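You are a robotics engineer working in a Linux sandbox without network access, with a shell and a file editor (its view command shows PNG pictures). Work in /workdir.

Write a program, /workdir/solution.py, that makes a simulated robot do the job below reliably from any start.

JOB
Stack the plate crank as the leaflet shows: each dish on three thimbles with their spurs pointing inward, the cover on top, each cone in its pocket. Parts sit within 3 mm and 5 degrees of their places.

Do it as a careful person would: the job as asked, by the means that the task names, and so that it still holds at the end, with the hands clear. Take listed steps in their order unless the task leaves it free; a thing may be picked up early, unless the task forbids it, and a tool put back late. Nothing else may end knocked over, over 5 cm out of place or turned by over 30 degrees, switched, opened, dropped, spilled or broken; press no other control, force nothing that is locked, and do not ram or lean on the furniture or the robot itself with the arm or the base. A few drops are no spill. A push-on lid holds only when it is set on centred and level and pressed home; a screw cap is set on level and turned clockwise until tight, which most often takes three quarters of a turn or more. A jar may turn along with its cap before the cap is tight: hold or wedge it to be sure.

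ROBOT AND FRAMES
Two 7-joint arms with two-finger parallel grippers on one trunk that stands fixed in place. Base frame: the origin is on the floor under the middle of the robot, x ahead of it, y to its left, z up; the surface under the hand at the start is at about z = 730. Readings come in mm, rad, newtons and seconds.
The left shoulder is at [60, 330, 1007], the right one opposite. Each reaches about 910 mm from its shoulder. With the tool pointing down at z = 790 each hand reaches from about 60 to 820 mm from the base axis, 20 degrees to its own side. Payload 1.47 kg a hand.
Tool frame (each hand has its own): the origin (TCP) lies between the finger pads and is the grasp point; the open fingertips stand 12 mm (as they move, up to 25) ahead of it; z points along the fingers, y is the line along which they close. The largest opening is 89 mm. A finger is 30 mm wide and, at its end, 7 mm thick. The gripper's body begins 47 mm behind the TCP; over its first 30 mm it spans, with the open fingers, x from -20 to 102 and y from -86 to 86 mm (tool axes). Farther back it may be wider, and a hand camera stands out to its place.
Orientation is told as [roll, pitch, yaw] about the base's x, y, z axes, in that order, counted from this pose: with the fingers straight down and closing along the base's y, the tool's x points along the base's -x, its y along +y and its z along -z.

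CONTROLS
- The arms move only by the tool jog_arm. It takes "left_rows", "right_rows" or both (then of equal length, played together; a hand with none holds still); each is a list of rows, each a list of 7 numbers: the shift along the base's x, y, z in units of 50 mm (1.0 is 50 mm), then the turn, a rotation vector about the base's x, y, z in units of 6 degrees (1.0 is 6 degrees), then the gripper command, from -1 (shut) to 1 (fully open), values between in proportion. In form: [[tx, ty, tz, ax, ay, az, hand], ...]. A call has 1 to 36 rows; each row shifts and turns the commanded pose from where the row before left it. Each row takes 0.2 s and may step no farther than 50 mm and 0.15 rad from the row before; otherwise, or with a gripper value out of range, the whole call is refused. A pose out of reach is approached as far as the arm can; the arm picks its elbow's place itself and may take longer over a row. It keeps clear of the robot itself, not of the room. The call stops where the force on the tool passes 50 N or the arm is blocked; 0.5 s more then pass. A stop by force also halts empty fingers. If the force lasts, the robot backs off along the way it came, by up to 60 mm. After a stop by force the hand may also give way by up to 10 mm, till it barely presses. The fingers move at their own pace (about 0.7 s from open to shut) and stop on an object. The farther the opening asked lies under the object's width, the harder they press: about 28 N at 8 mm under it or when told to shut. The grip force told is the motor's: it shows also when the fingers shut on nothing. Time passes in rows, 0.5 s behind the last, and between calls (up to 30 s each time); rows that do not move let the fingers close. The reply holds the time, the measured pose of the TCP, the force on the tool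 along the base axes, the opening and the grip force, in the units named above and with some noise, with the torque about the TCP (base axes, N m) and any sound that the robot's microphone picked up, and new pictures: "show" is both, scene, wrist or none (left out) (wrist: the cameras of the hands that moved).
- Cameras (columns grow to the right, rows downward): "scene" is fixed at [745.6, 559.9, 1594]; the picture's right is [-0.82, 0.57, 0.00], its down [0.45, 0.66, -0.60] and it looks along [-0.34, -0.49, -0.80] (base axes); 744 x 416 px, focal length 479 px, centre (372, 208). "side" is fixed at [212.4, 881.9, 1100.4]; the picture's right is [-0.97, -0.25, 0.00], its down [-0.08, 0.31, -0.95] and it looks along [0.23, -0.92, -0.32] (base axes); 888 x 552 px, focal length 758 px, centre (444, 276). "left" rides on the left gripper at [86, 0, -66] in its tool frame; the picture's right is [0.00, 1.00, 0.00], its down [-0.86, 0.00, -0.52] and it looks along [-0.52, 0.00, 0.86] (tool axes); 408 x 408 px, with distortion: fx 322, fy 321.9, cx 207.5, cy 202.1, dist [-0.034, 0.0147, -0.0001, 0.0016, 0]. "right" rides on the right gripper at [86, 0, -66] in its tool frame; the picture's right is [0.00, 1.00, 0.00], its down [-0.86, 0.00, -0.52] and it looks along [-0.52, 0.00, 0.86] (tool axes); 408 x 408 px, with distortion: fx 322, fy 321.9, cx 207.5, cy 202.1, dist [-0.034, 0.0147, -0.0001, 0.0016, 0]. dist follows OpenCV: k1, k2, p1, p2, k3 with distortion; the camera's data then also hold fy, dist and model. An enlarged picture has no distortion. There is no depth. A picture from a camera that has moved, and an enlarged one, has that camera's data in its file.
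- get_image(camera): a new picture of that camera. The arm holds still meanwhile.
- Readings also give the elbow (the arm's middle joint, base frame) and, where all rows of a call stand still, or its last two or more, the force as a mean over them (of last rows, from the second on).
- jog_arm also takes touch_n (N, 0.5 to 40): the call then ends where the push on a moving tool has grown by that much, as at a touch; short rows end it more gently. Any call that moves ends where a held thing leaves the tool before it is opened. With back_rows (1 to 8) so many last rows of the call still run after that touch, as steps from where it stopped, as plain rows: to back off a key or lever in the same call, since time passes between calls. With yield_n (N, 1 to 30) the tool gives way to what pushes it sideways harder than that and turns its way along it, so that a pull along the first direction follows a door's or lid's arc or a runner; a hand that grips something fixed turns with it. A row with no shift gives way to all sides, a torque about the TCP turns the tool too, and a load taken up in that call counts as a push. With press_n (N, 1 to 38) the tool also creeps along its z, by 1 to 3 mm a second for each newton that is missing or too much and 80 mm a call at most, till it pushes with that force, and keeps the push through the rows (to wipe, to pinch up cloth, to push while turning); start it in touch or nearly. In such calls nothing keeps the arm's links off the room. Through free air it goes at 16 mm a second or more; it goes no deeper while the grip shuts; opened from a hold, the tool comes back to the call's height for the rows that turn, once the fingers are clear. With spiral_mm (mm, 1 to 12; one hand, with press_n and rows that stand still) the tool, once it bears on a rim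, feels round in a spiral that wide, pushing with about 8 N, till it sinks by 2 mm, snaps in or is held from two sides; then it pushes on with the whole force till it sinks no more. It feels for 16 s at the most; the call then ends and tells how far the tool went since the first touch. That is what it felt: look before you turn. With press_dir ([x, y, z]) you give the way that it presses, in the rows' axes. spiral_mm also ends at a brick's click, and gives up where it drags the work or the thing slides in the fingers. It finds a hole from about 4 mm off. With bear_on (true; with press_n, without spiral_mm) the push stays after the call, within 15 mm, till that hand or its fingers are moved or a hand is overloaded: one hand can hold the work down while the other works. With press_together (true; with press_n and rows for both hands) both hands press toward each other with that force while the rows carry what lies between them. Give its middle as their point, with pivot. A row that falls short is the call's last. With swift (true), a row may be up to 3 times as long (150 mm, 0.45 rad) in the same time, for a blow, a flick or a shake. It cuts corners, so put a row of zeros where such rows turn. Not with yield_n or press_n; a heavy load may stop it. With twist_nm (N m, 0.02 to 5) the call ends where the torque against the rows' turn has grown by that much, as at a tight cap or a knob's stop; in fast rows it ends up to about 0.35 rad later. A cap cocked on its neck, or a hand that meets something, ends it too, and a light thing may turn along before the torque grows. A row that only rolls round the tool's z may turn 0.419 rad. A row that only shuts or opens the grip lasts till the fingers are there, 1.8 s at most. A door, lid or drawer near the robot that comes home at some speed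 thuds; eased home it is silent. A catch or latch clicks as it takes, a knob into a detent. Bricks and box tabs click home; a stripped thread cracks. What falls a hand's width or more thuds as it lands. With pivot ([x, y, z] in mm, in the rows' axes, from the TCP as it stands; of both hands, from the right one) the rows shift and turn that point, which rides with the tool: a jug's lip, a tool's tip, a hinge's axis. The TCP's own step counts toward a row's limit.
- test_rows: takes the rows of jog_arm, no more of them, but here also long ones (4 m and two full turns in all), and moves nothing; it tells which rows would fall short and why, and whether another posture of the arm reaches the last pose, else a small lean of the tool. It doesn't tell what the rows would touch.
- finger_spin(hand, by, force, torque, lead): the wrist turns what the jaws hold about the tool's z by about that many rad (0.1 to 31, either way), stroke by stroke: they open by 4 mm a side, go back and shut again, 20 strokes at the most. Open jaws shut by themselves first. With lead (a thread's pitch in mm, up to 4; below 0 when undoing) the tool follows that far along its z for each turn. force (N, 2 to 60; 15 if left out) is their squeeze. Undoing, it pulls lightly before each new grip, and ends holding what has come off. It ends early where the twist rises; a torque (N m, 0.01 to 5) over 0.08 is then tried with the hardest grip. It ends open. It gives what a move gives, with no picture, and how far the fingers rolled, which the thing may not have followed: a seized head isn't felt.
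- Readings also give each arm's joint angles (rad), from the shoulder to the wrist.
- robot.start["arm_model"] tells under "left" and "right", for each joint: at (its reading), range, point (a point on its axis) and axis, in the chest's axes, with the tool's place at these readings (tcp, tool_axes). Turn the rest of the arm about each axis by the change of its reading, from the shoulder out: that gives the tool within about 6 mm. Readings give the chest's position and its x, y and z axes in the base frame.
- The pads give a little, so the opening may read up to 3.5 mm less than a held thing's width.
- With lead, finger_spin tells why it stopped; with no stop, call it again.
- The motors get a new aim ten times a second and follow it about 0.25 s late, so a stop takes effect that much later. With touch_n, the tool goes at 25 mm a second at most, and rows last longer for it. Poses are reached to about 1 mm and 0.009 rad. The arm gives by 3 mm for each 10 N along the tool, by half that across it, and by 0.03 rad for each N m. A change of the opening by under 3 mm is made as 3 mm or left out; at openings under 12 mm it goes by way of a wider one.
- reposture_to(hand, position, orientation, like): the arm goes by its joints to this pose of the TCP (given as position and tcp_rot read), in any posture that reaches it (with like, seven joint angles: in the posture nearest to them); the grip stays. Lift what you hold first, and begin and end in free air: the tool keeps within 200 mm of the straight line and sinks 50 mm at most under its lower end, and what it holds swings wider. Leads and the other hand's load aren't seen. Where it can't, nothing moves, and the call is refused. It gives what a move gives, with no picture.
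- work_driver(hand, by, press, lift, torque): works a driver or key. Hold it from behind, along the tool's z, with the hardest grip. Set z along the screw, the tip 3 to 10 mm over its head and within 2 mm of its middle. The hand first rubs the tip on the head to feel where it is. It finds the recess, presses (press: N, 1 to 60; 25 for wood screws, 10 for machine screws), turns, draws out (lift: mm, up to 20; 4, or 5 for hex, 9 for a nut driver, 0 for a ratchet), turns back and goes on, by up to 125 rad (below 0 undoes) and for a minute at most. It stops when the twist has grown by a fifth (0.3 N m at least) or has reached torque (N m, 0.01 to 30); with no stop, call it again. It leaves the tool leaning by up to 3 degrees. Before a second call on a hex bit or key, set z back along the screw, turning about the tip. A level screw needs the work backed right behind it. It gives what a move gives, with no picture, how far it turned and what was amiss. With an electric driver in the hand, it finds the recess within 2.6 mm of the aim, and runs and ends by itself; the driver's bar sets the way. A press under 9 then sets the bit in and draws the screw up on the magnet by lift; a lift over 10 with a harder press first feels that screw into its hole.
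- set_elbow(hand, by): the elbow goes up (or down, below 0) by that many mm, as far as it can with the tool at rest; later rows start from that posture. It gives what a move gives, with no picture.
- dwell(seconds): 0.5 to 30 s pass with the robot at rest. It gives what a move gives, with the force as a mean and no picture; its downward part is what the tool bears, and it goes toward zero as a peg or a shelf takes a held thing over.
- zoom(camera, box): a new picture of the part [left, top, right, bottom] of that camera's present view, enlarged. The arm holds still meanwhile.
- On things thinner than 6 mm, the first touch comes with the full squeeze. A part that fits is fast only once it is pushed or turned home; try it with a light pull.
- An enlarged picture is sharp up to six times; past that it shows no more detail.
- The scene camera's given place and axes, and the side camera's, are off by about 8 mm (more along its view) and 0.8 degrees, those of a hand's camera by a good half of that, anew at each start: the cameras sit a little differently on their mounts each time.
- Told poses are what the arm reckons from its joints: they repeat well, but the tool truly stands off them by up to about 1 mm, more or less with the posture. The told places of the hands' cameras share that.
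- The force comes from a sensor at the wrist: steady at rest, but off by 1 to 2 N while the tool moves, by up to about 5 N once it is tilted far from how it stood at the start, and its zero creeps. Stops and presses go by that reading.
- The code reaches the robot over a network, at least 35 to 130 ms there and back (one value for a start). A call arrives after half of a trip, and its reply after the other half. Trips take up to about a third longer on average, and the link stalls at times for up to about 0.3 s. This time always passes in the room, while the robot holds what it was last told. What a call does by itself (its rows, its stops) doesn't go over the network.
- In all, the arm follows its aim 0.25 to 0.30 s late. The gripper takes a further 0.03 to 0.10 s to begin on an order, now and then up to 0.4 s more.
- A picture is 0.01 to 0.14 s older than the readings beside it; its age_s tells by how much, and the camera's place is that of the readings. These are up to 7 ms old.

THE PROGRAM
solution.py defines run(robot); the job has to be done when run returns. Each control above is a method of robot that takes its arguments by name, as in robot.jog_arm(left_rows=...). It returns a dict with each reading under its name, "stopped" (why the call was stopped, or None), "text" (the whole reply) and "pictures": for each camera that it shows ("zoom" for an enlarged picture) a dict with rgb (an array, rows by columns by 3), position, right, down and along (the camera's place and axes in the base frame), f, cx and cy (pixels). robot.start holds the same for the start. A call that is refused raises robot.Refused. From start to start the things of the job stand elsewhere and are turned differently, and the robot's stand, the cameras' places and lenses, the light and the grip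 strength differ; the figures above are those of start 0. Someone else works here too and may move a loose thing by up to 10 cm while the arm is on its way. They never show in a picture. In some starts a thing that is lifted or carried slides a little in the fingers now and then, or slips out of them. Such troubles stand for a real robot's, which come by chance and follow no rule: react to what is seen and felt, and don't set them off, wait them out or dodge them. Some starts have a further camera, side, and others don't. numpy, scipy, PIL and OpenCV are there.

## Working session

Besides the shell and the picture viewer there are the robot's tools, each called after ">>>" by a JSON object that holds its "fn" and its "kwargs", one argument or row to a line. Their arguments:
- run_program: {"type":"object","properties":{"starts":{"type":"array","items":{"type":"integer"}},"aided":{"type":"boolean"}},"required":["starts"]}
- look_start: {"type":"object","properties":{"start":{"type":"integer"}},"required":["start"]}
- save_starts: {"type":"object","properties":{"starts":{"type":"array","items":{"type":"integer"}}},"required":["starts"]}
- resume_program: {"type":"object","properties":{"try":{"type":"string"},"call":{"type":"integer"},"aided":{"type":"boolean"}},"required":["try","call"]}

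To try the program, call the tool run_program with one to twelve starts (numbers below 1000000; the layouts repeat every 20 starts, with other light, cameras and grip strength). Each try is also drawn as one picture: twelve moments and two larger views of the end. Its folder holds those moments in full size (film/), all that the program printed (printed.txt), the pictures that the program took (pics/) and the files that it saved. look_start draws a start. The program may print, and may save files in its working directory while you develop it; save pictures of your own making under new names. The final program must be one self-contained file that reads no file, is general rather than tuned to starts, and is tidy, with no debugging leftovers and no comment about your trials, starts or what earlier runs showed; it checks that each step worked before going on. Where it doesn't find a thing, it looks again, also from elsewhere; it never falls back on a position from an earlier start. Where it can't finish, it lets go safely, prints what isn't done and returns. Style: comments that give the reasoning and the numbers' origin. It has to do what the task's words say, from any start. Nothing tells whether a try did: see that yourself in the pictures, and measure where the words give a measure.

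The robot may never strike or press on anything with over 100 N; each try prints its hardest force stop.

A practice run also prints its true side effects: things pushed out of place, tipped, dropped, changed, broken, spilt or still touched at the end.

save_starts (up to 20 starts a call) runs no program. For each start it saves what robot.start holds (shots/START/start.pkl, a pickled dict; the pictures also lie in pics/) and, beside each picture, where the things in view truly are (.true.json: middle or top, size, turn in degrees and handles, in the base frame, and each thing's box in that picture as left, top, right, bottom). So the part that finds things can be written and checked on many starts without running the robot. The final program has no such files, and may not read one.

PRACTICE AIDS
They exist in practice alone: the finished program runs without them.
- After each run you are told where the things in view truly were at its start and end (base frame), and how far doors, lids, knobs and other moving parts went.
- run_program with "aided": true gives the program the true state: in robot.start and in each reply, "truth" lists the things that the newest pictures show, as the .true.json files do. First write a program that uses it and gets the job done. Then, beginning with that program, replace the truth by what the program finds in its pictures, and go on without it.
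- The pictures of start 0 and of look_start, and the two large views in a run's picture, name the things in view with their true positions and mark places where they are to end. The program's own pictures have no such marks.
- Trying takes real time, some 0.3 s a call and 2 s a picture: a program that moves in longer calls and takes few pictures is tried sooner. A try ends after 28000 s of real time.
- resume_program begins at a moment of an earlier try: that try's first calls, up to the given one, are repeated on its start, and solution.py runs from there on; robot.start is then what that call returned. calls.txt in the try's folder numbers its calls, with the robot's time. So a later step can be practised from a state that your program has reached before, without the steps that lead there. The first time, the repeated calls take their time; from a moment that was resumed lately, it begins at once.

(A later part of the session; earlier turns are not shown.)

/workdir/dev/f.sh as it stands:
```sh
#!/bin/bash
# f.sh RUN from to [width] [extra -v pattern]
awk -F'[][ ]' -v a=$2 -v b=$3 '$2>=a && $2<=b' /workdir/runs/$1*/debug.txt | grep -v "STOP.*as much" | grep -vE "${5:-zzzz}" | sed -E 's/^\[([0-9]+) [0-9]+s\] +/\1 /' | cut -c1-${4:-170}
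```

>>> {"fn": "run_program", "kwargs": {
  "starts": [41,45,48,49,53,54,55,56,57,59],
  "aided": true
}}

```text
start 41: the program ran to its end; ended at 732 s after 451 calls; force stops 0; side effects: none; picture: runs/024_start41/film.png
truly, at the start (base frame, mm): crank base middle [375.0, 40.0, 754.0], turned 93.0 degrees; kiln thimble middle [245.0, -158.0, 761.0], turned 16.0 degrees; kiln thimble middle [383.0, -91.0, 761.0], turned -19.0 degrees; kiln thimble middle [266.0, -88.0, 761.0], turned 95.0 degrees; glazed dish middle [267.0, 408.0, 750.0], turned 108.0 degrees; kiln thimble middle [297.0, -219.0, 761.0], turned 39.0 degrees; kiln thimble middle [355.0, -224.0, 761.0], turned 143.0 degrees; kiln thimble middle [458.0, -222.0, 761.0], turned 43.0 degrees; glazed dish middle [415.0, 205.0, 750.0], turned -90.0 degrees; kiln thimble middle [277.0, -293.0, 761.0], turned 117.0 degrees; kiln thimble middle [366.0, -317.0, 761.0], turned 118.0 degrees; kiln thimble middle [475.0, -372.0, 761.0], turned 77.0 degrees; glazed dish middle [290.0, 205.0, 750.0], turned -90.0 degrees; kiln thimble middle [567.0, -304.0, 761.0], turned 158.0 degrees; kiln thimble middle [280.0, -383.0, 761.0], turned 134.0 degrees; kiln thimble middle [557.0, -389.0, 761.0], turned 78.0 degrees
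truly, at the end (base frame, mm): crank base middle [449.0, 30.0, 754.0], turned 92.0 degrees; kiln thimble middle [387.0, 28.0, 807.0], turned -88.0 degrees; kiln thimble middle [459.0, 72.0, 777.0], turned 151.0 degrees; kiln thimble middle [386.0, 28.0, 777.0], turned -88.0 degrees; glazed dish middle [435.0, 30.0, 775.0], turned 95.0 degrees; kiln thimble middle [461.0, -13.0, 807.0], turned 30.0 degrees; kiln thimble middle [461.0, -12.0, 777.0], turned 32.0 degrees; kiln thimble middle [458.0, 73.0, 807.0], turned 151.0 degrees; glazed dish middle [435.0, 29.0, 805.0], turned -15.0 degrees; kiln thimble middle [387.0, 27.0, 837.0], turned -88.0 degrees; kiln thimble middle [458.0, 73.0, 837.0], turned 152.0 degrees; kiln thimble middle [458.0, 73.0, 867.0], turned 152.0 degrees; glazed dish middle [435.0, 30.0, 835.0], turned -72.0 degrees; kiln thimble middle [461.0, -13.0, 837.0], turned 32.0 degrees; kiln thimble middle [386.0, 28.0, 867.0], turned -87.0 degrees; kiln thimble middle [461.0, -12.0, 867.0], turned 31.0 degrees
[37] Looking again: the views of the base disagree.
[449] The crank is stacked.

start 45: the program ran to its end; ended at 739 s after 471 calls; force stops 0; side effects: none; picture: runs/024_start45/film.png
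truly, at the start (base frame, mm): crank base middle [367.0, -85.0, 754.0], turned -90.0 degrees; kiln thimble middle [415.0, -220.0, 761.0], turned 8.0 degrees; kiln thimble middle [353.0, -251.0, 761.0], turned 132.0 degrees; kiln thimble middle [486.0, -217.0, 761.0], turned -135.0 degrees; glazed dish middle [257.0, 261.0, 750.0], turned -89.0 degrees; kiln thimble middle [292.0, -297.0, 761.0], turned 115.0 degrees; kiln thimble middle [375.0, -316.0, 761.0], turned 90.0 degrees; kiln thimble middle [438.0, -308.0, 761.0], turned 63.0 degrees; glazed dish middle [415.0, 105.0, 750.0], turned -90.0 degrees; kiln thimble middle [277.0, -393.0, 761.0], turned 117.0 degrees; kiln thimble middle [463.0, -443.0, 761.0], turned 130.0 degrees; kiln thimble middle [550.0, -380.0, 761.0], turned -22.0 degrees; glazed dish middle [301.0, 98.0, 750.0], turned -173.0 degrees; kiln thimble middle [239.0, -479.0, 761.0], turned -122.0 degrees; kiln thimble middle [353.0, -440.0, 761.0], turned -52.0 degrees; kiln thimble middle [439.0, -376.0, 761.0], turned 165.0 degrees
truly, at the end (base frame, mm): crank base middle [418.0, -45.0, 754.0], turned -89.0 degrees; kiln thimble middle [482.0, -44.0, 777.0], turned 91.0 degrees; kiln thimble middle [408.0, -3.0, 777.0], turned -149.0 degrees; kiln thimble middle [409.0, -87.0, 777.0], turned -29.0 degrees; glazed dish middle [433.0, -45.0, 775.0], turned 89.0 degrees; kiln thimble middle [409.0, -3.0, 807.0], turned -149.0 degrees; kiln thimble middle [483.0, -44.0, 807.0], turned 90.0 degrees; kiln thimble middle [410.0, -87.0, 807.0], turned -29.0 degrees; glazed dish middle [433.0, -45.0, 805.0], turned -46.0 degrees; kiln thimble middle [409.0, -3.0, 837.0], turned -149.0 degrees; kiln thimble middle [409.0, -88.0, 867.0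], turned -29.0 degrees; kiln thimble middle [483.0, -44.0, 837.0], turned 90.0 degrees; glazed dish middle [434.0, -45.0, 835.0], turned 143.0 degrees; kiln thimble middle [409.0, -3.0, 867.0], turned -149.0 degrees; kiln thimble middle [482.0, -45.0, 867.0], turned 90.0 degrees; kiln thimble middle [409.0, -88.0, 837.0], turned -29.0 degrees
[76] Looking again: the views of the base disagree.
[468] The crank is stacked.

start 48: the program ran to its end; ended at 1205 s after 618 calls; force stops 0; side effects: none; picture: runs/024_start48/film.png
truly, at the start (base frame, mm): crank base middle [496.0, -13.0, 754.0], turned 92.0 degrees; kiln thimble middle [426.0, -196.0, 761.0], turned 95.0 degrees; kiln thimble middle [501.0, -169.0, 761.0], turned -69.0 degrees; kiln thimble middle [598.0, -173.0, 761.0], turned 144.0 degrees; glazed dish middle [427.0, 309.0, 750.0], turned -81.0 degrees; kiln thimble middle [426.0, -269.0, 761.0], turned 106.0 degrees; kiln thimble middle [505.0, -274.0, 761.0], turned 143.0 degrees; kiln thimble middle [644.0, -72.0, 761.0], turned 179.0 degrees; glazed dish middle [679.0, 144.0, 750.0], turned -5.0 degrees; kiln thimble middle [385.0, -347.0, 761.0], turned 35.0 degrees; kiln thimble middle [486.0, -336.0, 761.0], turned 168.0 degrees; kiln thimble middle [698.0, -444.0, 761.0], turned 123.0 degrees; glazed dish middle [440.0, 155.0, 750.0], turned -90.0 degrees; kiln thimble middle [623.0, -359.0, 761.0], turned -6.0 degrees; kiln thimble middle [721.0, -292.0, 761.0], turned -70.0 degrees; kiln thimble middle [523.0, -441.0, 761.0], turned 129.0 degrees
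truly, at the end (base frame, mm): crank base middle [528.0, -68.0, 754.0], turned 89.0 degrees; kiln thimble middle [539.0, -26.0, 807.0], turned 149.0 degrees; kiln thimble middle [539.0, -26.0, 777.0], turned 148.0 degrees; kiln thimble middle [537.0, -110.0, 777.0], turned 29.0 degrees; glazed dish middle [514.0, -68.0, 775.0], turned -158.0 degrees; kiln thimble middle [538.0, -110.0, 807.0], turned 29.0 degrees; kiln thimble middle [466.0, -66.0, 807.0], turned -91.0 degrees; kiln thimble middle [465.0, -66.0, 777.0], turned -91.0 degrees; glazed dish middle [515.0, -68.0, 805.0], turned 11.0 degrees; kiln thimble middle [538.0, -110.0, 837.0], turned 29.0 degrees; kiln thimble middle [539.0, -26.0, 837.0], turned 150.0 degrees; kiln thimble middle [538.0, -110.0, 867.0], turned 30.0 degrees; glazed dish middle [514.0, -68.0, 835.0], turned -47.0 degrees; kiln thimble middle [539.0, -25.0, 867.0], turned 149.0 degrees; kiln thimble middle [466.0, -66.0, 837.0], turned -91.0 degrees; kiln thimble middle [466.0, -66.0, 867.0], turned -91.0 degrees
[39] Looking again: the views of the base disagree.
[503] Trying again: the jaws closed to 0 mm on the purple cone.
[514] Trying again: the jaws closed to 0 mm on the purple cone.
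[525] Trying again: the jaws closed to 0 mm on the purple cone.
[540] Trying again: the jaws closed to 0 mm on the purple cone.
[552] Trying again: the hands have no way to take the purple cone.
[616] The crank is stacked.

start 49: the program ran to its end; ended at 1094 s after 490 calls; force stops 0; side effects: none; picture: runs/024_start49/film.png
truly, at the start (base frame, mm): crank base middle [456.0, -170.0, 754.0], turned -80.0 degrees; kiln thimble middle [314.0, -321.0, 761.0], turned 178.0 degrees; kiln thimble middle [403.0, -310.0, 761.0], turned 133.0 degrees; kiln thimble middle [476.0, -307.0, 761.0], turned 120.0 degrees; glazed dish middle [328.0, 273.0, 750.0], turned 99.0 degrees; kiln thimble middle [326.0, -379.0, 761.0], turned 107.0 degrees; kiln thimble middle [405.0, -383.0, 761.0], turned 144.0 degrees; kiln thimble middle [478.0, -381.0, 761.0], turned 131.0 degrees; glazed dish middle [564.0, 1.0, 750.0], turned -172.0 degrees; kiln thimble middle [328.0, -452.0, 761.0], turned 118.0 degrees; kiln thimble middle [398.0, -446.0, 761.0], turned 128.0 degrees; kiln thimble middle [593.0, -503.0, 761.0], turned -70.0 degrees; glazed dish middle [349.0, 13.0, 750.0], turned -74.0 degrees; kiln thimble middle [329.0, -526.0, 761.0], turned 129.0 degrees; kiln thimble middle [432.0, -533.0, 761.0], turned 96.0 degrees; kiln thimble middle [534.0, -535.0, 761.0], turned -62.0 degrees
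truly, at the end (base frame, mm): crank base middle [456.0, -170.0, 754.0], turned -80.0 degrees; kiln thimble middle [453.0, -214.0, 807.0], turned -20.0 degrees; kiln thimble middle [519.0, -159.0, 777.0], turned 100.0 degrees; kiln thimble middle [453.0, -214.0, 777.0], turned -20.0 degrees; glazed dish middle [470.0, -168.0, 775.0], turned -57.0 degrees; kiln thimble middle [440.0, -129.0, 807.0], turned -141.0 degrees; kiln thimble middle [520.0, -159.0, 807.0], turned 100.0 degrees; kiln thimble middle [440.0, -129.0, 777.0], turned -140.0 degrees; glazed dish middle [471.0, -167.0, 805.0], turned -88.0 degrees; kiln thimble middle [520.0, -159.0, 837.0], turned 100.0 degrees; kiln thimble middle [454.0, -213.0, 837.0], turned -20.0 degrees; glazed dish middle [471.0, -167.0, 835.0], turned -65.0 degrees; kiln thimble middle [440.0, -129.0, 867.0], turned -140.0 degrees; kiln thimble middle [453.0, -212.0, 867.0], turned -20.0 degrees; kiln thimble middle [520.0, -159.0, 867.0], turned 99.0 degrees; glazed dish middle [471.0, -167.0, 865.0], turned -50.0 degrees
[419] Trying again: the hands have no way to take the purple cone.
[425] Trying again: the hands have no way to take the purple cone.
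[431] Trying again: the hands have no way to take the purple cone.
[437] Trying again: the hands have no way to take the purple cone.
[443] Trying again: the hands have no way to take the purple cone.
[449] Trying again: the hands have no way to take the purple cone.
[455] Trying again: the hands have no way to take the purple cone.
[462] Trying again: the hands have no way to take the purple cone.
[469] Trying again: the hands have no way to take the purple cone.
[476] Trying again: the hands have no way to take the purple cone.
[482] Trying again: the hands have no way to take the purple cone.
[488] Trying again: the hands have no way to take the purple cone.
[488] Stopping: the purple cone didn't get into its place. Not done: purple cone

start 53: the program ran to its end; ended at 766 s after 466 calls; force stops 0; side effects: none; picture: runs/024_start53/film.png
truly, at the start (base frame, mm): crank base middle [367.0, -135.0, 754.0], turned -90.0 degrees; kiln thimble middle [255.0, -262.0, 761.0], turned 1.0 degrees; kiln thimble middle [339.0, -262.0, 761.0], turned -149.0 degrees; kiln thimble middle [487.0, -146.0, 761.0], turned 178.0 degrees; glazed dish middle [260.0, 266.0, 750.0], turned -134.0 degrees; kiln thimble middle [276.0, -369.0, 761.0], turned 106.0 degrees; kiln thimble middle [433.0, -316.0, 761.0], turned 166.0 degrees; kiln thimble middle [303.0, -317.0, 761.0], turned -52.0 degrees; glazed dish middle [539.0, 40.0, 750.0], turned -111.0 degrees; kiln thimble middle [248.0, -438.0, 761.0], turned 128.0 degrees; kiln thimble middle [534.0, -445.0, 761.0], turned -27.0 degrees; kiln thimble middle [521.0, -523.0, 761.0], turned -173.0 degrees; glazed dish middle [293.0, 30.0, 750.0], turned -62.0 degrees; kiln thimble middle [245.0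, -539.0, 761.0], turned 78.0 degrees; kiln thimble middle [313.0, -525.0, 761.0], turned -126.0 degrees; kiln thimble middle [389.0, -469.0, 761.0], turned -109.0 degrees
truly, at the end (base frame, mm): crank base middle [340.0, -121.0, 754.0], turned -90.0 degrees; kiln thimble middle [331.0, -78.0, 777.0], turned -150.0 degrees; kiln thimble middle [403.0, -121.0, 777.0], turned 91.0 degrees; kiln thimble middle [330.0, -164.0, 777.0], turned -30.0 degrees; glazed dish middle [355.0, -121.0, 775.0], turned -105.0 degrees; kiln thimble middle [331.0, -79.0, 807.0], turned -150.0 degrees; kiln thimble middle [330.0, -164.0, 807.0], turned -30.0 degrees; kiln thimble middle [404.0, -121.0, 807.0], turned 90.0 degrees; glazed dish middle [355.0, -121.0, 805.0], turned -83.0 degrees; kiln thimble middle [329.0, -163.0, 837.0], turned -30.0 degrees; kiln thimble middle [331.0, -78.0, 837.0], turned -150.0 degrees; kiln thimble middle [404.0, -121.0, 867.0], turned 90.0 degrees; glazed dish middle [354.0, -121.0, 835.0], turned -92.0 degrees; kiln thimble middle [331.0, -78.0, 867.0], turned -150.0 degrees; kiln thimble middle [330.0, -164.0, 867.0], turned -30.0 degrees; kiln thimble middle [404.0, -120.0, 837.0], turned 89.0 degrees
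[71] Looking again: the views of the base disagree.
[464] The crank is stacked.

start 54: the program ran to its end; ended at 693 s after 438 calls; force stops 0; side effects: none; picture: runs/024_start54/film.png
truly, at the start (base frame, mm): crank base middle [417.0, -35.0, 754.0], turned -90.0 degrees; kiln thimble middle [296.0, -151.0, 761.0], turned 172.0 degrees; kiln thimble middle [403.0, -201.0, 761.0], turned 132.0 degrees; kiln thimble middle [520.0, -203.0, 761.0], turned -40.0 degrees; glazed dish middle [340.0, 285.0, 750.0], turned -90.0 degrees; kiln thimble middle [372.0, -277.0, 761.0], turned -25.0 degrees; kiln thimble middle [512.0, -154.0, 761.0], turned -82.0 degrees; kiln thimble middle [478.0, -273.0, 761.0], turned 130.0 degrees; glazed dish middle [366.0, 152.0, 750.0], turned 52.0 degrees; kiln thimble middle [328.0, -395.0, 761.0], turned -40.0 degrees; kiln thimble middle [613.0, -371.0, 761.0], turned 12.0 degrees; kiln thimble middle [417.0, -354.0, 761.0], turned -36.0 degrees; glazed dish middle [591.0, 79.0, 750.0], turned 95.0 degrees; kiln thimble middle [469.0, -412.0, 761.0], turned 56.0 degrees; kiln thimble middle [409.0, -430.0, 761.0], turned -36.0 degrees; kiln thimble middle [555.0, -367.0, 761.0], turned 95.0 degrees
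truly, at the end (base frame, mm): crank base middle [417.0, -35.0, 754.0], turned -90.0 degrees; kiln thimble middle [407.0, 8.0, 777.0], turned -150.0 degrees; kiln thimble middle [480.0, -35.0, 777.0], turned 91.0 degrees; kiln thimble middle [407.0, -77.0, 807.0], turned -30.0 degrees; glazed dish middle [431.0, -35.0, 775.0], turned 0.0 degrees; kiln thimble middle [408.0, 8.0, 807.0], turned -150.0 degrees; kiln thimble middle [407.0, -77.0, 777.0], turned -30.0 degrees; kiln thimble middle [480.0, -35.0, 807.0], turned 89.0 degrees; glazed dish middle [431.0, -35.0, 805.0], turned 115.0 degrees; kiln thimble middle [408.0, 7.0, 837.0], turned -150.0 degrees; kiln thimble middle [480.0, -35.0, 867.0], turned 90.0 degrees; kiln thimble middle [407.0, -77.0, 837.0], turned -30.0 degrees; glazed dish middle [430.0, -36.0, 835.0], turned 172.0 degrees; kiln thimble middle [407.0, -77.0, 867.0], turned -31.0 degrees; kiln thimble middle [408.0, 7.0, 867.0], turned -150.0 degrees; kiln thimble middle [480.0, -34.0, 837.0], turned 90.0 degrees
[435] The crank is stacked.

start 55: the program ran to its end; ended at 758 s after 463 calls; force stops 0; side effects: none; picture: runs/024_start55/film.png
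truly, at the start (base frame, mm): crank base middle [467.0, -85.0, 754.0], turned -90.0 degrees; kiln thimble middle [352.0, -216.0, 761.0], turned -161.0 degrees; kiln thimble middle [491.0, -212.0, 761.0], turned 167.0 degrees; kiln thimble middle [561.0, -256.0, 761.0], turned 127.0 degrees; glazed dish middle [354.0, 234.0, 750.0], turned 82.0 degrees; kiln thimble middle [424.0, -206.0, 761.0], turned 90.0 degrees; kiln thimble middle [455.0, -324.0, 761.0], turned 143.0 degrees; kiln thimble middle [512.0, -327.0, 761.0], turned -50.0 degrees; glazed dish middle [515.0, 105.0, 750.0], turned -90.0 degrees; kiln thimble middle [508.0, -398.0, 761.0], turned -173.0 degrees; kiln thimble middle [582.0, -350.0, 761.0], turned 144.0 degrees; kiln thimble middle [643.0, -428.0, 761.0], turned -110.0 degrees; glazed dish middle [406.0, 97.0, 750.0], turned -89.0 degrees; kiln thimble middle [370.0, -452.0, 761.0], turned -167.0 degrees; kiln thimble middle [431.0, -478.0, 761.0], turned -9.0 degrees; kiln thimble middle [446.0, -422.0, 761.0], turned -3.0 degrees
truly, at the end (base frame, mm): crank base middle [467.0, -87.0, 754.0], turned -89.0 degrees; kiln thimble middle [456.0, -45.0, 777.0], turned -148.0 degrees; kiln thimble middle [457.0, -130.0, 777.0], turned -28.0 degrees; kiln thimble middle [458.0, -129.0, 807.0], turned -28.0 degrees; glazed dish middle [481.0, -86.0, 775.0], turned 114.0 degrees; kiln thimble middle [530.0, -85.0, 777.0], turned 90.0 degrees; kiln thimble middle [531.0, -86.0, 807.0], turned 91.0 degrees; kiln thimble middle [456.0, -45.0, 807.0], turned -149.0 degrees; glazed dish middle [482.0, -87.0, 805.0], turned -88.0 degrees; kiln thimble middle [531.0, -86.0, 837.0], turned 91.0 degrees; kiln thimble middle [458.0, -129.0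, 837.0], turned -28.0 degrees; kiln thimble middle [459.0, -130.0, 867.0], turned -29.0 degrees; glazed dish middle [482.0, -87.0, 835.0], turned -115.0 degrees; kiln thimble middle [531.0, -86.0, 867.0], turned 91.0 degrees; kiln thimble middle [456.0, -46.0, 867.0], turned -151.0 degrees; kiln thimble middle [456.0, -46.0, 837.0], turned -149.0 degrees
[279] Trying again: the pink dish isn't where it was seen.
[461] The crank is stacked.

start 56: the program ran to its end; ended at 693 s after 428 calls; force stops 0; side effects: none; picture: runs/024_start56/film.png
truly, at the start (base frame, mm): crank base middle [391.0, 19.0, 754.0], turned 124.0 degrees; kiln thimble middle [270.0, -142.0, 761.0], turned 107.0 degrees; kiln thimble middle [360.0, -145.0, 761.0], turned 132.0 degrees; kiln thimble middle [434.0, -144.0, 761.0], turned 119.0 degrees; glazed dish middle [262.0, 407.0, 750.0], turned -78.0 degrees; kiln thimble middle [283.0, -213.0, 761.0], turned 106.0 degrees; kiln thimble middle [344.0, -221.0, 761.0], turned 113.0 degrees; kiln thimble middle [498.0, -153.0, 761.0], turned -117.0 degrees; glazed dish middle [424.0, 211.0, 750.0], turned -90.0 degrees; kiln thimble middle [283.0, -287.0, 761.0], turned 117.0 degrees; kiln thimble middle [334.0, -313.0, 761.0], turned -15.0 degrees; kiln thimble middle [409.0, -291.0, 761.0], turned 7.0 degrees; glazed dish middle [299.0, 211.0, 750.0], turned -90.0 degrees; kiln thimble middle [299.0, -380.0, 761.0], turned -133.0 degrees; kiln thimble middle [574.0, -281.0, 761.0], turned -105.0 degrees; kiln thimble middle [388.0, -368.0, 761.0], turned -15.0 degrees
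truly, at the end (base frame, mm): crank base middle [390.0, 18.0, 754.0], turned 124.0 degrees; kiln thimble middle [423.0, -11.0, 777.0], turned 65.0 degrees; kiln thimble middle [375.0, 59.0, 777.0], turned -176.0 degrees; kiln thimble middle [339.0, -17.0, 777.0], turned -56.0 degrees; glazed dish middle [380.0, 10.0, 775.0], turned -148.0 degrees; kiln thimble middle [339.0, -18.0, 807.0], turned -56.0 degrees; kiln thimble middle [375.0, 59.0, 807.0], turned -176.0 degrees; kiln thimble middle [340.0, -18.0, 867.0], turned -54.0 degrees; glazed dish middle [378.0, 9.0, 805.0], turned 111.0 degrees; kiln thimble middle [424.0, -11.0, 807.0], turned 65.0 degrees; kiln thimble middle [339.0, -18.0, 837.0], turned -54.0 degrees; kiln thimble middle [375.0, 58.0, 837.0], turned -175.0 degrees; glazed dish middle [379.0, 10.0, 835.0], turned 34.0 degrees; kiln thimble middle [375.0, 59.0, 867.0], turned -174.0 degrees; kiln thimble middle [423.0, -11.0, 867.0], turned 65.0 degrees; kiln thimble middle [423.0, -11.0, 837.0], turned 65.0 degrees
[426] The crank is stacked.

start 57: the program ran to its end; ended at 759 s after 453 calls; force stops 0; side effects: none; picture: runs/024_start57/film.png
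truly, at the start (base frame, mm): crank base middle [467.0, -35.0, 754.0], turned -90.0 degrees; kiln thimble middle [376.0, -196.0, 761.0], turned 95.0 degrees; kiln thimble middle [455.0, -188.0, 761.0], turned -148.0 degrees; kiln thimble middle [553.0, -213.0, 761.0], turned -105.0 degrees; glazed dish middle [344.0, 335.0, 750.0], turned 11.0 degrees; kiln thimble middle [601.0, -126.0, 761.0], turned -85.0 degrees; kiln thimble middle [455.0, -274.0, 761.0], turned 143.0 degrees; kiln thimble middle [512.0, -275.0, 761.0], turned -163.0 degrees; glazed dish middle [515.0, 155.0, 750.0], turned -90.0 degrees; kiln thimble middle [339.0, -301.0, 761.0], turned -22.0 degrees; kiln thimble middle [467.0, -377.0, 761.0], turned 59.0 degrees; kiln thimble middle [619.0, -444.0, 761.0], turned -88.0 degrees; glazed dish middle [381.0, 150.0, 750.0], turned -111.0 degrees; kiln thimble middle [422.0, -449.0, 761.0], turned 171.0 degrees; kiln thimble middle [670.0, -302.0, 761.0], turned -161.0 degrees; kiln thimble middle [418.0, -347.0, 761.0], turned 173.0 degrees
truly, at the end (base frame, mm): crank base middle [463.0, -37.0, 754.0], turned -89.0 degrees; kiln thimble middle [453.0, 5.0, 777.0], turned -149.0 degrees; kiln thimble middle [527.0, -36.0, 777.0], turned 91.0 degrees; kiln thimble middle [455.0, -79.0, 807.0], turned -28.0 degrees; glazed dish middle [478.0, -36.0, 775.0], turned -18.0 degrees; kiln thimble middle [455.0, -80.0, 777.0], turned -29.0 degrees; kiln thimble middle [527.0, -36.0, 807.0], turned 91.0 degrees; kiln thimble middle [454.0, 6.0, 807.0], turned -148.0 degrees; glazed dish middle [478.0, -37.0, 805.0], turned -31.0 degrees; kiln thimble middle [527.0, -36.0, 837.0], turned 90.0 degrees; kiln thimble middle [454.0, -79.0, 867.0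], turned -29.0 degrees; kiln thimble middle [454.0, 5.0, 867.0], turned -149.0 degrees; glazed dish middle [478.0, -37.0, 835.0], turned 145.0 degrees; kiln thimble middle [527.0, -37.0, 867.0], turned 91.0 degrees; kiln thimble middle [454.0, 5.0, 837.0], turned -149.0 degrees; kiln thimble middle [455.0, -79.0, 837.0], turned -29.0 degrees
[451] The crank is stacked.

start 59: the program ran to its end; ended at 752 s after 454 calls; force stops 0; side effects: none; picture: runs/024_start59/film.png
truly, at the start (base frame, mm): crank base middle [369.0, -137.0, 754.0], turned -89.0 degrees; kiln thimble middle [261.0, -317.0, 761.0], turned 126.0 degrees; kiln thimble middle [365.0, -272.0, 761.0], turned -91.0 degrees; kiln thimble middle [421.0, -329.0, 761.0], turned -59.0 degrees; glazed dish middle [308.0, 217.0, 750.0], turned 175.0 degrees; kiln thimble middle [281.0, -372.0, 761.0], turned 107.0 degrees; kiln thimble middle [357.0, -355.0, 761.0], turned 136.0 degrees; kiln thimble middle [470.0, -375.0, 761.0], turned -4.0 degrees; glazed dish middle [416.0, 54.0, 750.0], turned -89.0 degrees; kiln thimble middle [283.0, -446.0, 761.0], turned 118.0 degrees; kiln thimble middle [357.0, -443.0, 761.0], turned 105.0 degrees; kiln thimble middle [469.0, -444.0, 761.0], turned -153.0 degrees; glazed dish middle [293.0, 61.0, 750.0], turned -92.0 degrees; kiln thimble middle [284.0, -519.0, 761.0], turned 129.0 degrees; kiln thimble middle [354.0, -509.0, 761.0], turned 151.0 degrees; kiln thimble middle [458.0, -524.0, 761.0], turned -169.0 degrees
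truly, at the end (base frame, mm): crank base middle [369.0, -137.0, 754.0], turned -89.0 degrees; kiln thimble middle [359.0, -95.0, 777.0], turned -149.0 degrees; kiln thimble middle [360.0, -179.0, 777.0], turned -29.0 degrees; kiln thimble middle [432.0, -136.0, 777.0], turned 90.0 degrees; glazed dish middle [384.0, -137.0, 775.0], turned 103.0 degrees; kiln thimble middle [433.0, -136.0, 807.0], turned 91.0 degrees; kiln thimble middle [360.0, -180.0, 807.0], turned -29.0 degrees; kiln thimble middle [359.0, -94.0, 807.0], turned -149.0 degrees; glazed dish middle [384.0, -136.0, 805.0], turned 2.0 degrees; kiln thimble middle [359.0, -94.0, 837.0], turned -149.0 degrees; kiln thimble middle [360.0, -179.0, 837.0], turned -29.0 degrees; kiln thimble middle [433.0, -136.0, 837.0], turned 90.0 degrees; glazed dish middle [384.0, -136.0, 835.0], turned -91.0 degrees; kiln thimble middle [359.0, -94.0, 867.0], turned -149.0 degrees; kiln thimble middle [360.0, -178.0, 867.0], turned -29.0 degrees; kiln thimble middle [434.0, -136.0, 867.0], turned 89.0 degrees
[175] Trying again: the thimble isn't where it was seen.
[452] The crank is stacked.
```

```bash
cd /workdir && dev/f.sh 024_start49 380 432 230 "n27|fingers|measure_stack"; echo; dev/f.sh 024_start48 470 620 200 "n27|measure_stack|feel"
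```

```text
381 sight v70 orange cone q0.87 (576.7,-434.4,741.8) y122.2 t0.1 d(-1.3,-0.8,-0.2|-0.1,0.0,0.1) n18
383 feel False d(-0.3,0.4,0.5|0.1,-0.0,0.0) [-0.1  1.  -0.2] 31.5
389 measure_held v71 orange cone q0.71 (379.8,-138.2,803.3) y-170.2 t0.9 d(-0.4,0.1,-0.4|-0.3,-0.7,0.1) n1
391 feel True d(0.1,-0.2,2.5|0.2,-0.2,0.1) [-0.2  1.   0.5] 20.7
394 check v72 orange cone q0.75 (380.4,-138.0,757.3) y-172.0 t0.3 d(-0.5,-0.3,0.4|-0.2,0.3,-1.8) n1
395 plan yellow cone (537.4,-473.3,742.3) y27.9 t0.1 right cost 9.2 to (387.2,-181.6,758.0) y-170.2 t0.0 L22/22 w21 az-17 lean-22 at[ 9. -0. 36.] tw 27/148 1.1s
399 sight v73 yellow cone q0.86 (535.3,-473.4,742.0) y26.9 t0.1 d(-2.1,-0.1,-0.0|0.0,0.1,-1.1) n18
401 feel False d(-0.2,-0.2,0.6|0.1,0.1,0.2) [-0.2  0.4  0.1] 30.8
407 measure_held v74 yellow cone q0.71 (386.0,-182.1,803.3) y-170.2 t0.6 d(-0.1,0.0,-0.5|-0.2,0.4,0.1) n1
409 feel True d(-0.3,0.3,3.1|0.0,0.1,-0.3) [-0.1  0.9  0.4] 21.3
412 check v75 yellow cone q0.80 (387.3,-181.4,758.3) y-171.7 t0.3 d(-0.3,-0.0,0.4|-0.2,0.2,-1.5) n1
412 plan purple cone (615.6,-331.4,742.2) y-13.5 t0.0 NONE 1.1s
412 plan purple cone (615.6,-331.4,742.2) y-13.5 t0.0 NONE 0.0s
412 plan purple cone (615.6,-331.4,742.2) y-13.5 t0.0 NONE 0.0s
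412 plan purple cone (615.6,-331.4,742.2) y-13.5 t0.0 NONE 0.0s
412 plan purple cone (615.6,-331.4,742.2) y-13.5 t0.0 NONE 0.0s
412 plan purple cone (615.6,-331.4,742.2) y-13.5 t0.0 NONE 0.0s
419 stock 1s purple cone [ 616. -331.  742.]
419 !! Trying again: the hands have no way to take the purple cone.
419 plan purple cone (615.6,-331.4,742.4) y-14.8 t0.1 NONE 0.8s
419 plan purple cone (615.6,-331.4,742.4) y-14.8 t0.1 NONE 0.0s
419 plan purple cone (615.6,-331.4,742.4) y-14.8 t0.1 NONE 0.0s
419 plan purple cone (615.6,-331.4,742.4) y-14.8 t0.1 NONE 0.0s
419 plan purple cone (615.6,-331.4,742.4) y-14.8 t0.1 NONE 0.0s
419 plan purple cone (615.6,-331.4,742.4) y-14.8 t0.1 NONE 0.0s
425 stock 1s purple cone [ 616. -331.  742.]
425 !! Trying again: the hands have no way to take the purple cone.
425 plan purple cone (615.9,-331.4,742.2) y-15.6 t0.1 NONE 1.0s
425 plan purple cone (615.9,-331.4,742.2) y-15.6 t0.1 NONE 0.0s
425 plan purple cone (615.9,-331.4,742.2) y-15.6 t0.1 NONE 0.0s
425 plan purple cone (615.9,-331.4,742.2) y-15.6 t0.1 NONE 0.0s
425 plan purple cone (615.9,-331.4,742.2) y-15.6 t0.1 NONE 0.0s
425 plan purple cone (615.9,-331.4,742.2) y-15.6 t0.1 NONE 0.0s
431 stock 2s purple cone [ 616. -331.  742.]
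431 !! Trying again: the hands have no way to take the purple cone.
431 plan purple cone (615.8,-331.3,742.5) y-15.6 t0.1 NONE 1.0s
431 plan purple cone (615.8,-331.3,742.5) y-15.6 t0.1 NONE 0.0s
431 plan purple cone (615.8,-331.3,742.5) y-15.6 t0.1 NONE 0.0s
431 plan purple cone (615.8,-331.3,742.5) y-15.6 t0.1 NONE 0.0s
431 plan purple cone (615.8,-331.3,742.5) y-15.6 t0.1 NONE 0.0s
431 plan purple cone (615.8,-331.3,742.5) y-15.6 t0.1 NONE 0.0s

488 stock 13s purple cone [ 740. -355.  749.] t83
492 plan purple cone (740.3,-354.6,748.5) y65.3 t83.0 right cost 14.6 to (625.6,-234.4,742.0) y0.0 t0.0 L48/35 w9.5 az-73 lean-35 at[  6. -20.  47.] tw -23/-80 0.4s
493 plan purple cone (625.6,-234.4,742.0) y0.0 t0.0 right cost 6.7 to (600.8,-19.2,758.0) y-0.0 t0.0 L8/8 w21 az17 lean-8 at[17.  3. 34.] tw 8/-12 1.3s
496 sight v95 purple cone q0.63 (743.9,-353.3,748.4) y69.2 t78.6 d(3.6,1.2,-0.1|-3.3,5.8,5.3) n9
502 fingers 0 0.0 [0.  0.  0.8]
503 fingers 23.5 24.0 [-0.1 -0.1  0.8]
503 !! Trying again: the jaws closed to 0 mm on the purple cone.
504 plan purple cone (743.9,-353.3,748.4) y69.2 t78.6 right cost 14.1 to (650.6,-234.4,742.0) y-30.0 t0.0 L44/35 w9.5 az-73 lean-35 at[  6. -20.  47.] tw -16/-110 0.4s
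505 plan purple cone (650.6,-234.4,742.0) y-30.0 t0.0 right cost 6.9 to (600.8,-19.2,758.0) y-0.0 t0.0 L8/8 w21 az17 lean-8 at[17.  3. 34.] tw -21/-12 1.6s
508 sight v96 purple cone q0.64 (747.7,-350.0,748.0) y76.0 t77.7 d(3.8,3.3,-0.5|-3.5,1.8,7.0) n9
513 fingers 0 0.0 [0.1 0.  0.9]
514 fingers 23.5 24.0 [0.2 0.1 0.8]
514 !! Trying again: the jaws closed to 0 mm on the purple cone.
515 plan purple cone (747.7,-350.0,748.0) y76.0 t77.7 right cost 16.1 to (650.6,-234.4,742.0) y-30.0 t0.0 L43/35 w9.5 az-73 lean-35 at[  6. -20.  47.] tw -7/-110 0.4s
516 plan purple cone (650.6,-234.4,742.0) y-30.0 t0.0 right cost 6.9 to (600.8,-19.2,758.0) y-0.0 t0.0 L8/8 w21 az17 lean-8 at[17.  3. 34.] tw -21/-12 1.6s
519 sight v97 purple cone q0.77 (751.0,-349.3,743.4) y76.5 t74.2 d(3.3,0.6,-4.6|4.2,2.9,1.4) n9
524 fingers 0 0.0 [-1.1  0.3  3.4]
525 fingers 23.5 24.0 [-0.1  0.6  0.6]
525 !! Trying again: the jaws closed to 0 mm on the purple cone.
526 plan purple cone (751.0,-349.3,743.4) y76.5 t74.2 right cost 18.3 to (650.6,-234.4,742.0) y-30.0 t0.0 L39/35 w9.5 az-73 lean-35 at[  6. -20.  47.] tw -7/-110 0.4s
527 plan purple cone (650.6,-234.4,742.0) y-30.0 t0.0 right cost 6.9 to (600.8,-19.2,758.0) y-0.0 t0.0 L8/8 w21 az17 lean-8 at[17.  3. 34.] tw -21/-12 1.6s
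530 sight v98 purple cone q0.77 (754.6,-344.2,741.6) y83.4 t71.9 d(3.6,5.1,-1.8|0.6,2.3,7.6) n9
531 plan purple cone (754.6,-344.2,741.6) y83.4 t71.9 right cost 16.2 to (650.6,-234.4,742.0) y-30.0 t0.0 L37/35 w9.5 az-73 lean-35 at[  6. -20.  47.] tw 0/-110 0.4s
532 plan purple cone (650.6,-234.4,742.0) y-30.0 t0.0 right cost 6.9 to (600.8,-19.2,758.0) y-0.0 t0.0 L8/8 w21 az17 lean-8 at[17.  3. 34.] tw -21/-12 1.6s
534 sight v99 purple cone q0.81 (753.9,-343.7,740.3) y84.1 t73.9 d(-0.7,0.5,-1.4|0.2,-2.1,0.1) n9
539 fingers 0 0.0 [0.3 0.9 5.5]
540 fingers 23.5 24.0 [0.5 0.3 0.4]
540 !! Trying again: the jaws closed to 0 mm on the purple cone.
541 plan purple cone (753.9,-343.7,740.3) y84.1 t73.9 right cost 21.3 to (650.6,-234.4,742.0) y-30.0 t0.0 L39/35 w9.5 az-73 lean-35 at[  6. -20.  47.] tw 0/-110 0.4s
542 plan purple cone (650.6,-234.4,742.0) y-30.0 t0.0 right cost 6.9 to (600.8,-19.2,758.0) y-0.0 t0.0 L8/8 w21 az17 lean-8 at[17.  3. 34.] tw -21/-12 1.7s
545 sight v100 purple cone q0.47 (757.7,-345.9,738.7) y93.7 t76.4 d(3.9,-2.2,-1.5|-10.6,-2.9,8.9) n9
545 plan purple cone (757.7,-345.9,738.7) y93.7 t76.4 NONE 0.3s
545 plan purple cone (757.7,-345.9,738.7) y93.7 t76.4 NONE 0.4s
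545 plan purple cone (757.7,-345.9,738.7) y93.7 t76.4 NONE 0.4s
545 plan purple cone (757.7,-345.9,738.7) y93.7 t76.4 NONE 0.4s
545 plan purple cone (757.7,-345.9,738.7) y93.7 t76.4 NONE 0.5s
545 plan purple cone (757.7,-345.9,738.7) y93.7 t76.4 NONE 0.1s
545 plan purple cone (757.7,-345.9,738.7) y93.7 t76.4 NONE 0.2s
545 plan purple cone (757.7,-345.9,738.7) y93.7 t76.4 NONE 0.2s
545 plan purple cone (757.7,-345.9,738.7) y93.7 t76.4 NONE 0.2s
545 plan purple cone (757.7,-345.9,738.7) y93.7 t76.4 NONE 0.2s
552 stock 2s purple cone [ 759. -331.  743.] t86
552 !! Trying again: the hands have no way to take the purple cone.
552 plan purple cone (758.8,-331.0,742.8) y20.2 t86.4 NONE 0.4s
552 plan purple cone (758.8,-331.0,742.8) y20.2 t86.4 NONE 0.5s
552 plan purple cone (758.8,-331.0,742.8) y20.2 t86.4 NONE 0.4s
552 plan purple cone (758.8,-331.0,742.8) y20.2 t86.4 NONE 0.4s
552 plan purple cone (758.8,-331.0,742.8) y20.2 t86.4 NONE 0.4s
553 plan purple cone (758.8,-331.0,742.8) y20.2 t86.4 right cost 12.2 to (650.6,-205.9,750.0) y180.0 t90.0 L4/0 w57.0 az-90 lean0 at[19. -0. 28.] tw -68/-9 0.2s
554 plan purple cone (650.6,-205.9,750.0) y180.0 t90.0 right cost 7.7 to (650.6,-234.4,742.0) y180.0 t0.0 L35/55 w9.5 az-180 lean55 at[23. -0. 45.] tw -98/-10 0.4s
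557 sight v104 purple cone q0.62 (756.9,-330.5,744.2) y103.0 t84.9 d(-1.8,0.5,1.4|-66.8,-20.5,-0.4) n9
557 plan purple cone (756.9,-330.5,744.2) y103.0 t84.9 NONE 0.4s
557 plan purple cone (756.9,-330.5,744.2) y103.0 t84.9 NONE 0.4s
557 plan purple cone (756.9,-330.5,744.2) y103.0 t84.9 NONE 0.4s
557 plan purple cone (756.9,-330.5,744.2) y103.0 t84.9 NONE 0.4s
557 plan purple cone (756.9,-330.5,744.2) y103.0 t84.9 NONE 0.4s
558 plan purple cone (756.9,-330.5,744.2) y103.0 t84.9 right cost 11.8 to (650.6,-205.9,750.1) y180.0 t90.0 L6/0 w57.0 az-163 lean0 at[  6. -18.  28.] tw -75/-9 0.1s
559 plan purple cone (650.6,-205.9,750.1) y180.0 t90.0 right cost 7.7 to (650.6,-234.4,742.0) y-120.0 t0.0 L35/55 w9.5 az107 lean55 at[  7. -22.  45.] tw -98/-23 0.4s
561 sight v105 purple cone q0.63 (756.7,-330.2,744.7) y103.7 t85.7 d(-0.2,0.4,0.5|2.2,-0.3,0.5) n9
566 fingers 0 58.5 [0.  0.3 0.2]
573 fingers 67.0 67.2 [0.3 0.  0.6]
575 plan purple cone (650.6,-205.9,750.1) y180.0 t90.0 right cost 14.4 to (550.6,-234.5,742.0) y-90.0 t0.0 L35/55 w9.5 az107 lean55 at[  7. -22.  45.] tw -98/7 0.5s
576 plan purple cone (550.6,-234.5,742.0) y-90.0 t0.0 right cost 6.7 to (600.8,-19.2,758.0) y-0.0 t0.0 L8/8 w21 az17 lean-8 at[17.  3. 34.] tw -82/-12 1.6s
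579 sight v106 purple cone q0.80 (644.3,-209.1,750.0) y-115.2 t90.0 d(-6.3,-3.2,-0.1|2.6,-107.4,2.0) n9
580 plan purple cone (644.3,-209.1,750.0) y-115.2 t90.0 right cost 14.4 to (550.6,-234.5,742.0) y0.0 t0.0 L35/55 w9.5 az0 lean55 at[-23.  -0.  45.] tw -95/-12 0.5s
581 plan purple cone (550.6,-234.5,742.0) y0.0 t0.0 right cost 6.7 to (600.8,-19.2,758.0) y-0.0 t0.0 L8/8 w21 az17 lean-8 at[17.  3. 34.] tw 6/-12 1.7s
583 sight v107 purple cone q0.82 (643.8,-209.5,750.0) y-111.6 t90.0 d(-0.5,-0.4,0.0|-0.0,0.0,0.1) n9
588 fingers 0 7.2 [-0.4  0.5  0.5]
595 fingers 19.5 20.1 [0.3 0.3 0.6]
597 plan purple cone (550.6,-234.5,742.0) y0.0 t0.0 right cost 6.7 to (600.8,-19.2,758.0) y-0.0 t0.0 L8/8 w21 az17 lean-8 at[17.  3. 34.] tw 6/-12 1.6s
602 sight v108 purple cone q0.88 (550.2,-232.3,742.1) y-7.7 t0.1 d(-0.3,2.1,0.1|-0.1,0.0,-7.7) n18
605 fingers 0 20.7 [-0.1  0.3  1. ]
610 measure_held v109 purple cone q0.82 (600.6,-19.7,803.3) y-0.3 t0.5 d(-0.4,-0.0,-0.3|-0.0,-0.6,-0.0) n1
613 SPIRAL ] right joints allow a turn about the tool's z of: [3.316, -3.491] the right tool went since the first touch: [-1.5, -6.2, 0.1] chest position: [0.0, 0.1, 1006.9] chest axes: [[1.0, 0.0, 0.
614 fingers 31 31.5 [-0.6  0.1  1.4]
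616 check v110 purple cone q0.79 (598.8,-25.6,757.8) y-0.7 t0.3 d(0.2,-0.4,0.5|0.0,-0.3,0.6) n1
616 !! The crank is stacked.
```

```bash
cd /workdir && for f in runs/02[34]*/debug.txt; do grep -B4 -A4 SPIRAL $f | grep -E "measure_held.*n1$|feel|SPIRAL|check" | sed -E 's/^\[([0-9]+) [0-9]+s\] +/\1 /; s/\] (right|left) joints.*first touch://; s/chest.*//; s/measure_held v[0-9]+/held/; s/\([0-9.,-]+\) y[0-9.-]+ t[0-9.]+ //' | tr '\n' ' ' | sed -E "s/ n1 ([0-9]+ held)/\n\1/g" | sed "s|^|$(echo $f | cut -c10-16) |"; echo; done | grep SPIRAL | cut -c1-260; grep -m1 stock runs/024_start48/debug.txt | tr ',' '\n' | grep cone; dev/f.sh 024_start48 440 490 200 "n27|measure_stack|feel|fingers"
```

```text
start40 467 feel True d(-0.0,0.2,7.6|-0.1,0.3,0.2) [ 0.2 -0.6 -0.4] 20.7 468 SPIRAL  [-1.8, -4.3, -4.1]  471 check v86 yellow cone q0.82 d(-0.5,-0.3,0.4|0.1,-0.2,-1.7) n1 486 feel True d(0.1,0.6,6.3|-0.1,0.0,0.1) [ 0.1 -0.5 -0.3] 21.3 487 SPIRAL  [1.0, -1.0, 0
start43 403 feel True d(0.2,0.3,6.7|-0.2,-0.1,0.2) [-1.   0.4  0.5] 20.8 404 SPIRAL  [-0.5, -2.1, -3.9]  407 check v75 yellow cone q0.76 d(0.1,-0.4,0.3|-0.4,-0.0,1.4) n1 
start50 439 feel True d(-0.0,-0.4,7.2|-0.1,-0.1,-0.3) [0.2 0.1 0.4] 20.8 440 SPIRAL  [-3.2, -0.5, -0.2]  443 check v86 orange cone q0.79 d(-0.7,0.2,0.7|0.0,0.3,-1.5) n1 476 feel True d(0.5,-0.0,7.4|0.2,0.3,-0.1) [-0.3  0.5  0.7] 20.8 477 SPIRAL  [-1.1, -1.4, -
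start52 403 feel True d(0.6,0.0,6.9|0.3,-0.0,-0.1) [-0.5 -0.6 -0.2] 20.9 404 SPIRAL right joints allow a turn about the tool's z of: [1.92, -5.585] the right tool went since the first touch: [-1.3, 1.4, -3.9]  407 check v76 orange cone q0.85 d(-0.1,-0.4,-0.0|0
start64 386 feel True d(0.1,0.6,5.7|0.1,0.1,-0.3) [ 0.1  0.8 -0.2] 20.7 387 SPIRAL  [0.0, 1.2, -0.1]  390 check v72 orange cone q0.85 d(-0.3,0.2,-0.1|0.3,0.0,-1.2) n1 
start67 423 feel True d(0.6,1.0,8.2|-0.0,-0.2,-0.1) [-0.4  0.7 -0.2] 20.7 424 SPIRAL  [-0.3, 0.0, -4.3]  427 check v84 orange cone q0.79 d(0.4,0.6,0.3|-0.1,-0.1,0.8) n1 460 feel True d(0.3,0.2,7.1|-0.3,-0.0,0.0) [-0.3  0.3 -0.7] 21.1 461 SPIRAL  [-1.9, -0.4, -
start78 459 feel True d(0.2,-0.0,7.9|-0.0,0.1,0.2) [-0.9 -0.3  0.5] 21.2 460 SPIRAL  [-1.2, -2.3, -3.8]  463 check v83 purple cone q0.86 d(-0.1,-0.8,0.2|-0.3,-0.4,-1.0) n1 
start41 426 feel True d(-0.0,0.4,6.2|0.2,-0.1,0.3) [-0.8 -0.5  0. ] 20.8 427 SPIRAL  [-0.4, -3.5, -3.8]  430 check v82 yellow cone q0.74 d(0.5,-0.2,0.5|0.2,-0.3,0.9) n1 445 feel True d(-0.3,0.2,6.1|-0.1,-0.0,0.0) [-0.9  0.1 -0.6] 21.2 446 SPIRAL  [0.4, 0.3, -4
start45 424 feel True d(0.4,0.5,8.0|-0.2,-0.0,-0.1) [-0.9 -0.5  0.5] 21.3 425 SPIRAL  right joints allow a turn about the tool's z of: [5.76, -1.222] the right tool went since the first touch: [-1.9, -3.7, -4.0]  428 check v79 orange cone q0.81 d(-0.7,-0.8,0.4
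start48 458 feel True d(-0.0,-0.6,6.2|0.2,0.1,0.1) [-0.1  0.4  0.9] 20.7 459 SPIRAL  [-1.4, -1.5, 0.1]  462 check v84 yellow cone q0.78 d(-0.2,0.2,0.5|0.0,-0.4,0.2) n1 612 feel True d(-0.1,0.6,5.6|-0.0,0.3,0.1) [-0.8  0.6  0.3] 20.7 613 SPIRAL  [-1.5, -6.2, 0.
start55 457 feel True d(0.0,0.3,7.1|0.0,-0.0,0.3) [0.4 0.7 1.4] 20.7 458 SPIRAL  [1.3, -6.2, -4.1]  461 check v84 purple cone q0.75 d(1.4,-1.2,0.2|0.8,0.5,-0.5) n1 
start56 422 feel True d(-0.2,0.5,6.2|-0.1,0.2,-0.0) [-0.3 -0.3  0.5] 20.8 423 SPIRAL  [-1.0, -2.2, -4.4]  426 check v79 purple cone q0.72 d(0.0,-0.3,0.5|0.1,-0.2,0.2) n1 
start57 407 feel True d(0.4,-0.1,6.7|0.0,-0.0,0.1) [-0.3 -0.3  0.4] 21.2 408 SPIRAL  [-3.5, -3.6, 0.1]  411 check v75 yellow cone q0.75 d(-0.2,-0.2,0.4|-0.0,-0.1,-2.0) n1 
 orange cone [ 564. -358.  742.]
 yellow cone [ 506. -390.  742.]
444 plan yellow cone (500.6,-234.5,742.0) y-60.0 t0.0 right cost 6.7 to (600.8,-63.2,758.0) y-0.0 t0.0 L8/8 w21 az17 lean-8 at[17.  3. 34.] tw -53/-8 1.4s
448 sight v82 yellow cone q0.89 (499.6,-233.6,741.9) y-60.7 t0.1 d(-1.0,0.9,-0.1|0.0,0.1,-0.7) n18
456 measure_held v83 yellow cone q0.75 (600.0,-63.8,803.9) y0.3 t0.5 d(-0.6,0.1,-0.5|-0.1,-0.2,0.0) n1
459 SPIRAL ] right joints allow a turn about the tool's z of: [2.967, -3.665] the right tool went since the first touch: [-1.4, -1.5, 0.1] chest position: [0.0, 0.1, 1006.9] chest axes: [[1.0, 0.0, 0.
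462 check v84 yellow cone q0.78 (599.7,-64.6,758.5) y-0.2 t0.4 d(-0.2,0.2,0.5|0.0,-0.4,0.2) n1
488 stock 13s purple cone [ 740. -355.  749.] t83
```

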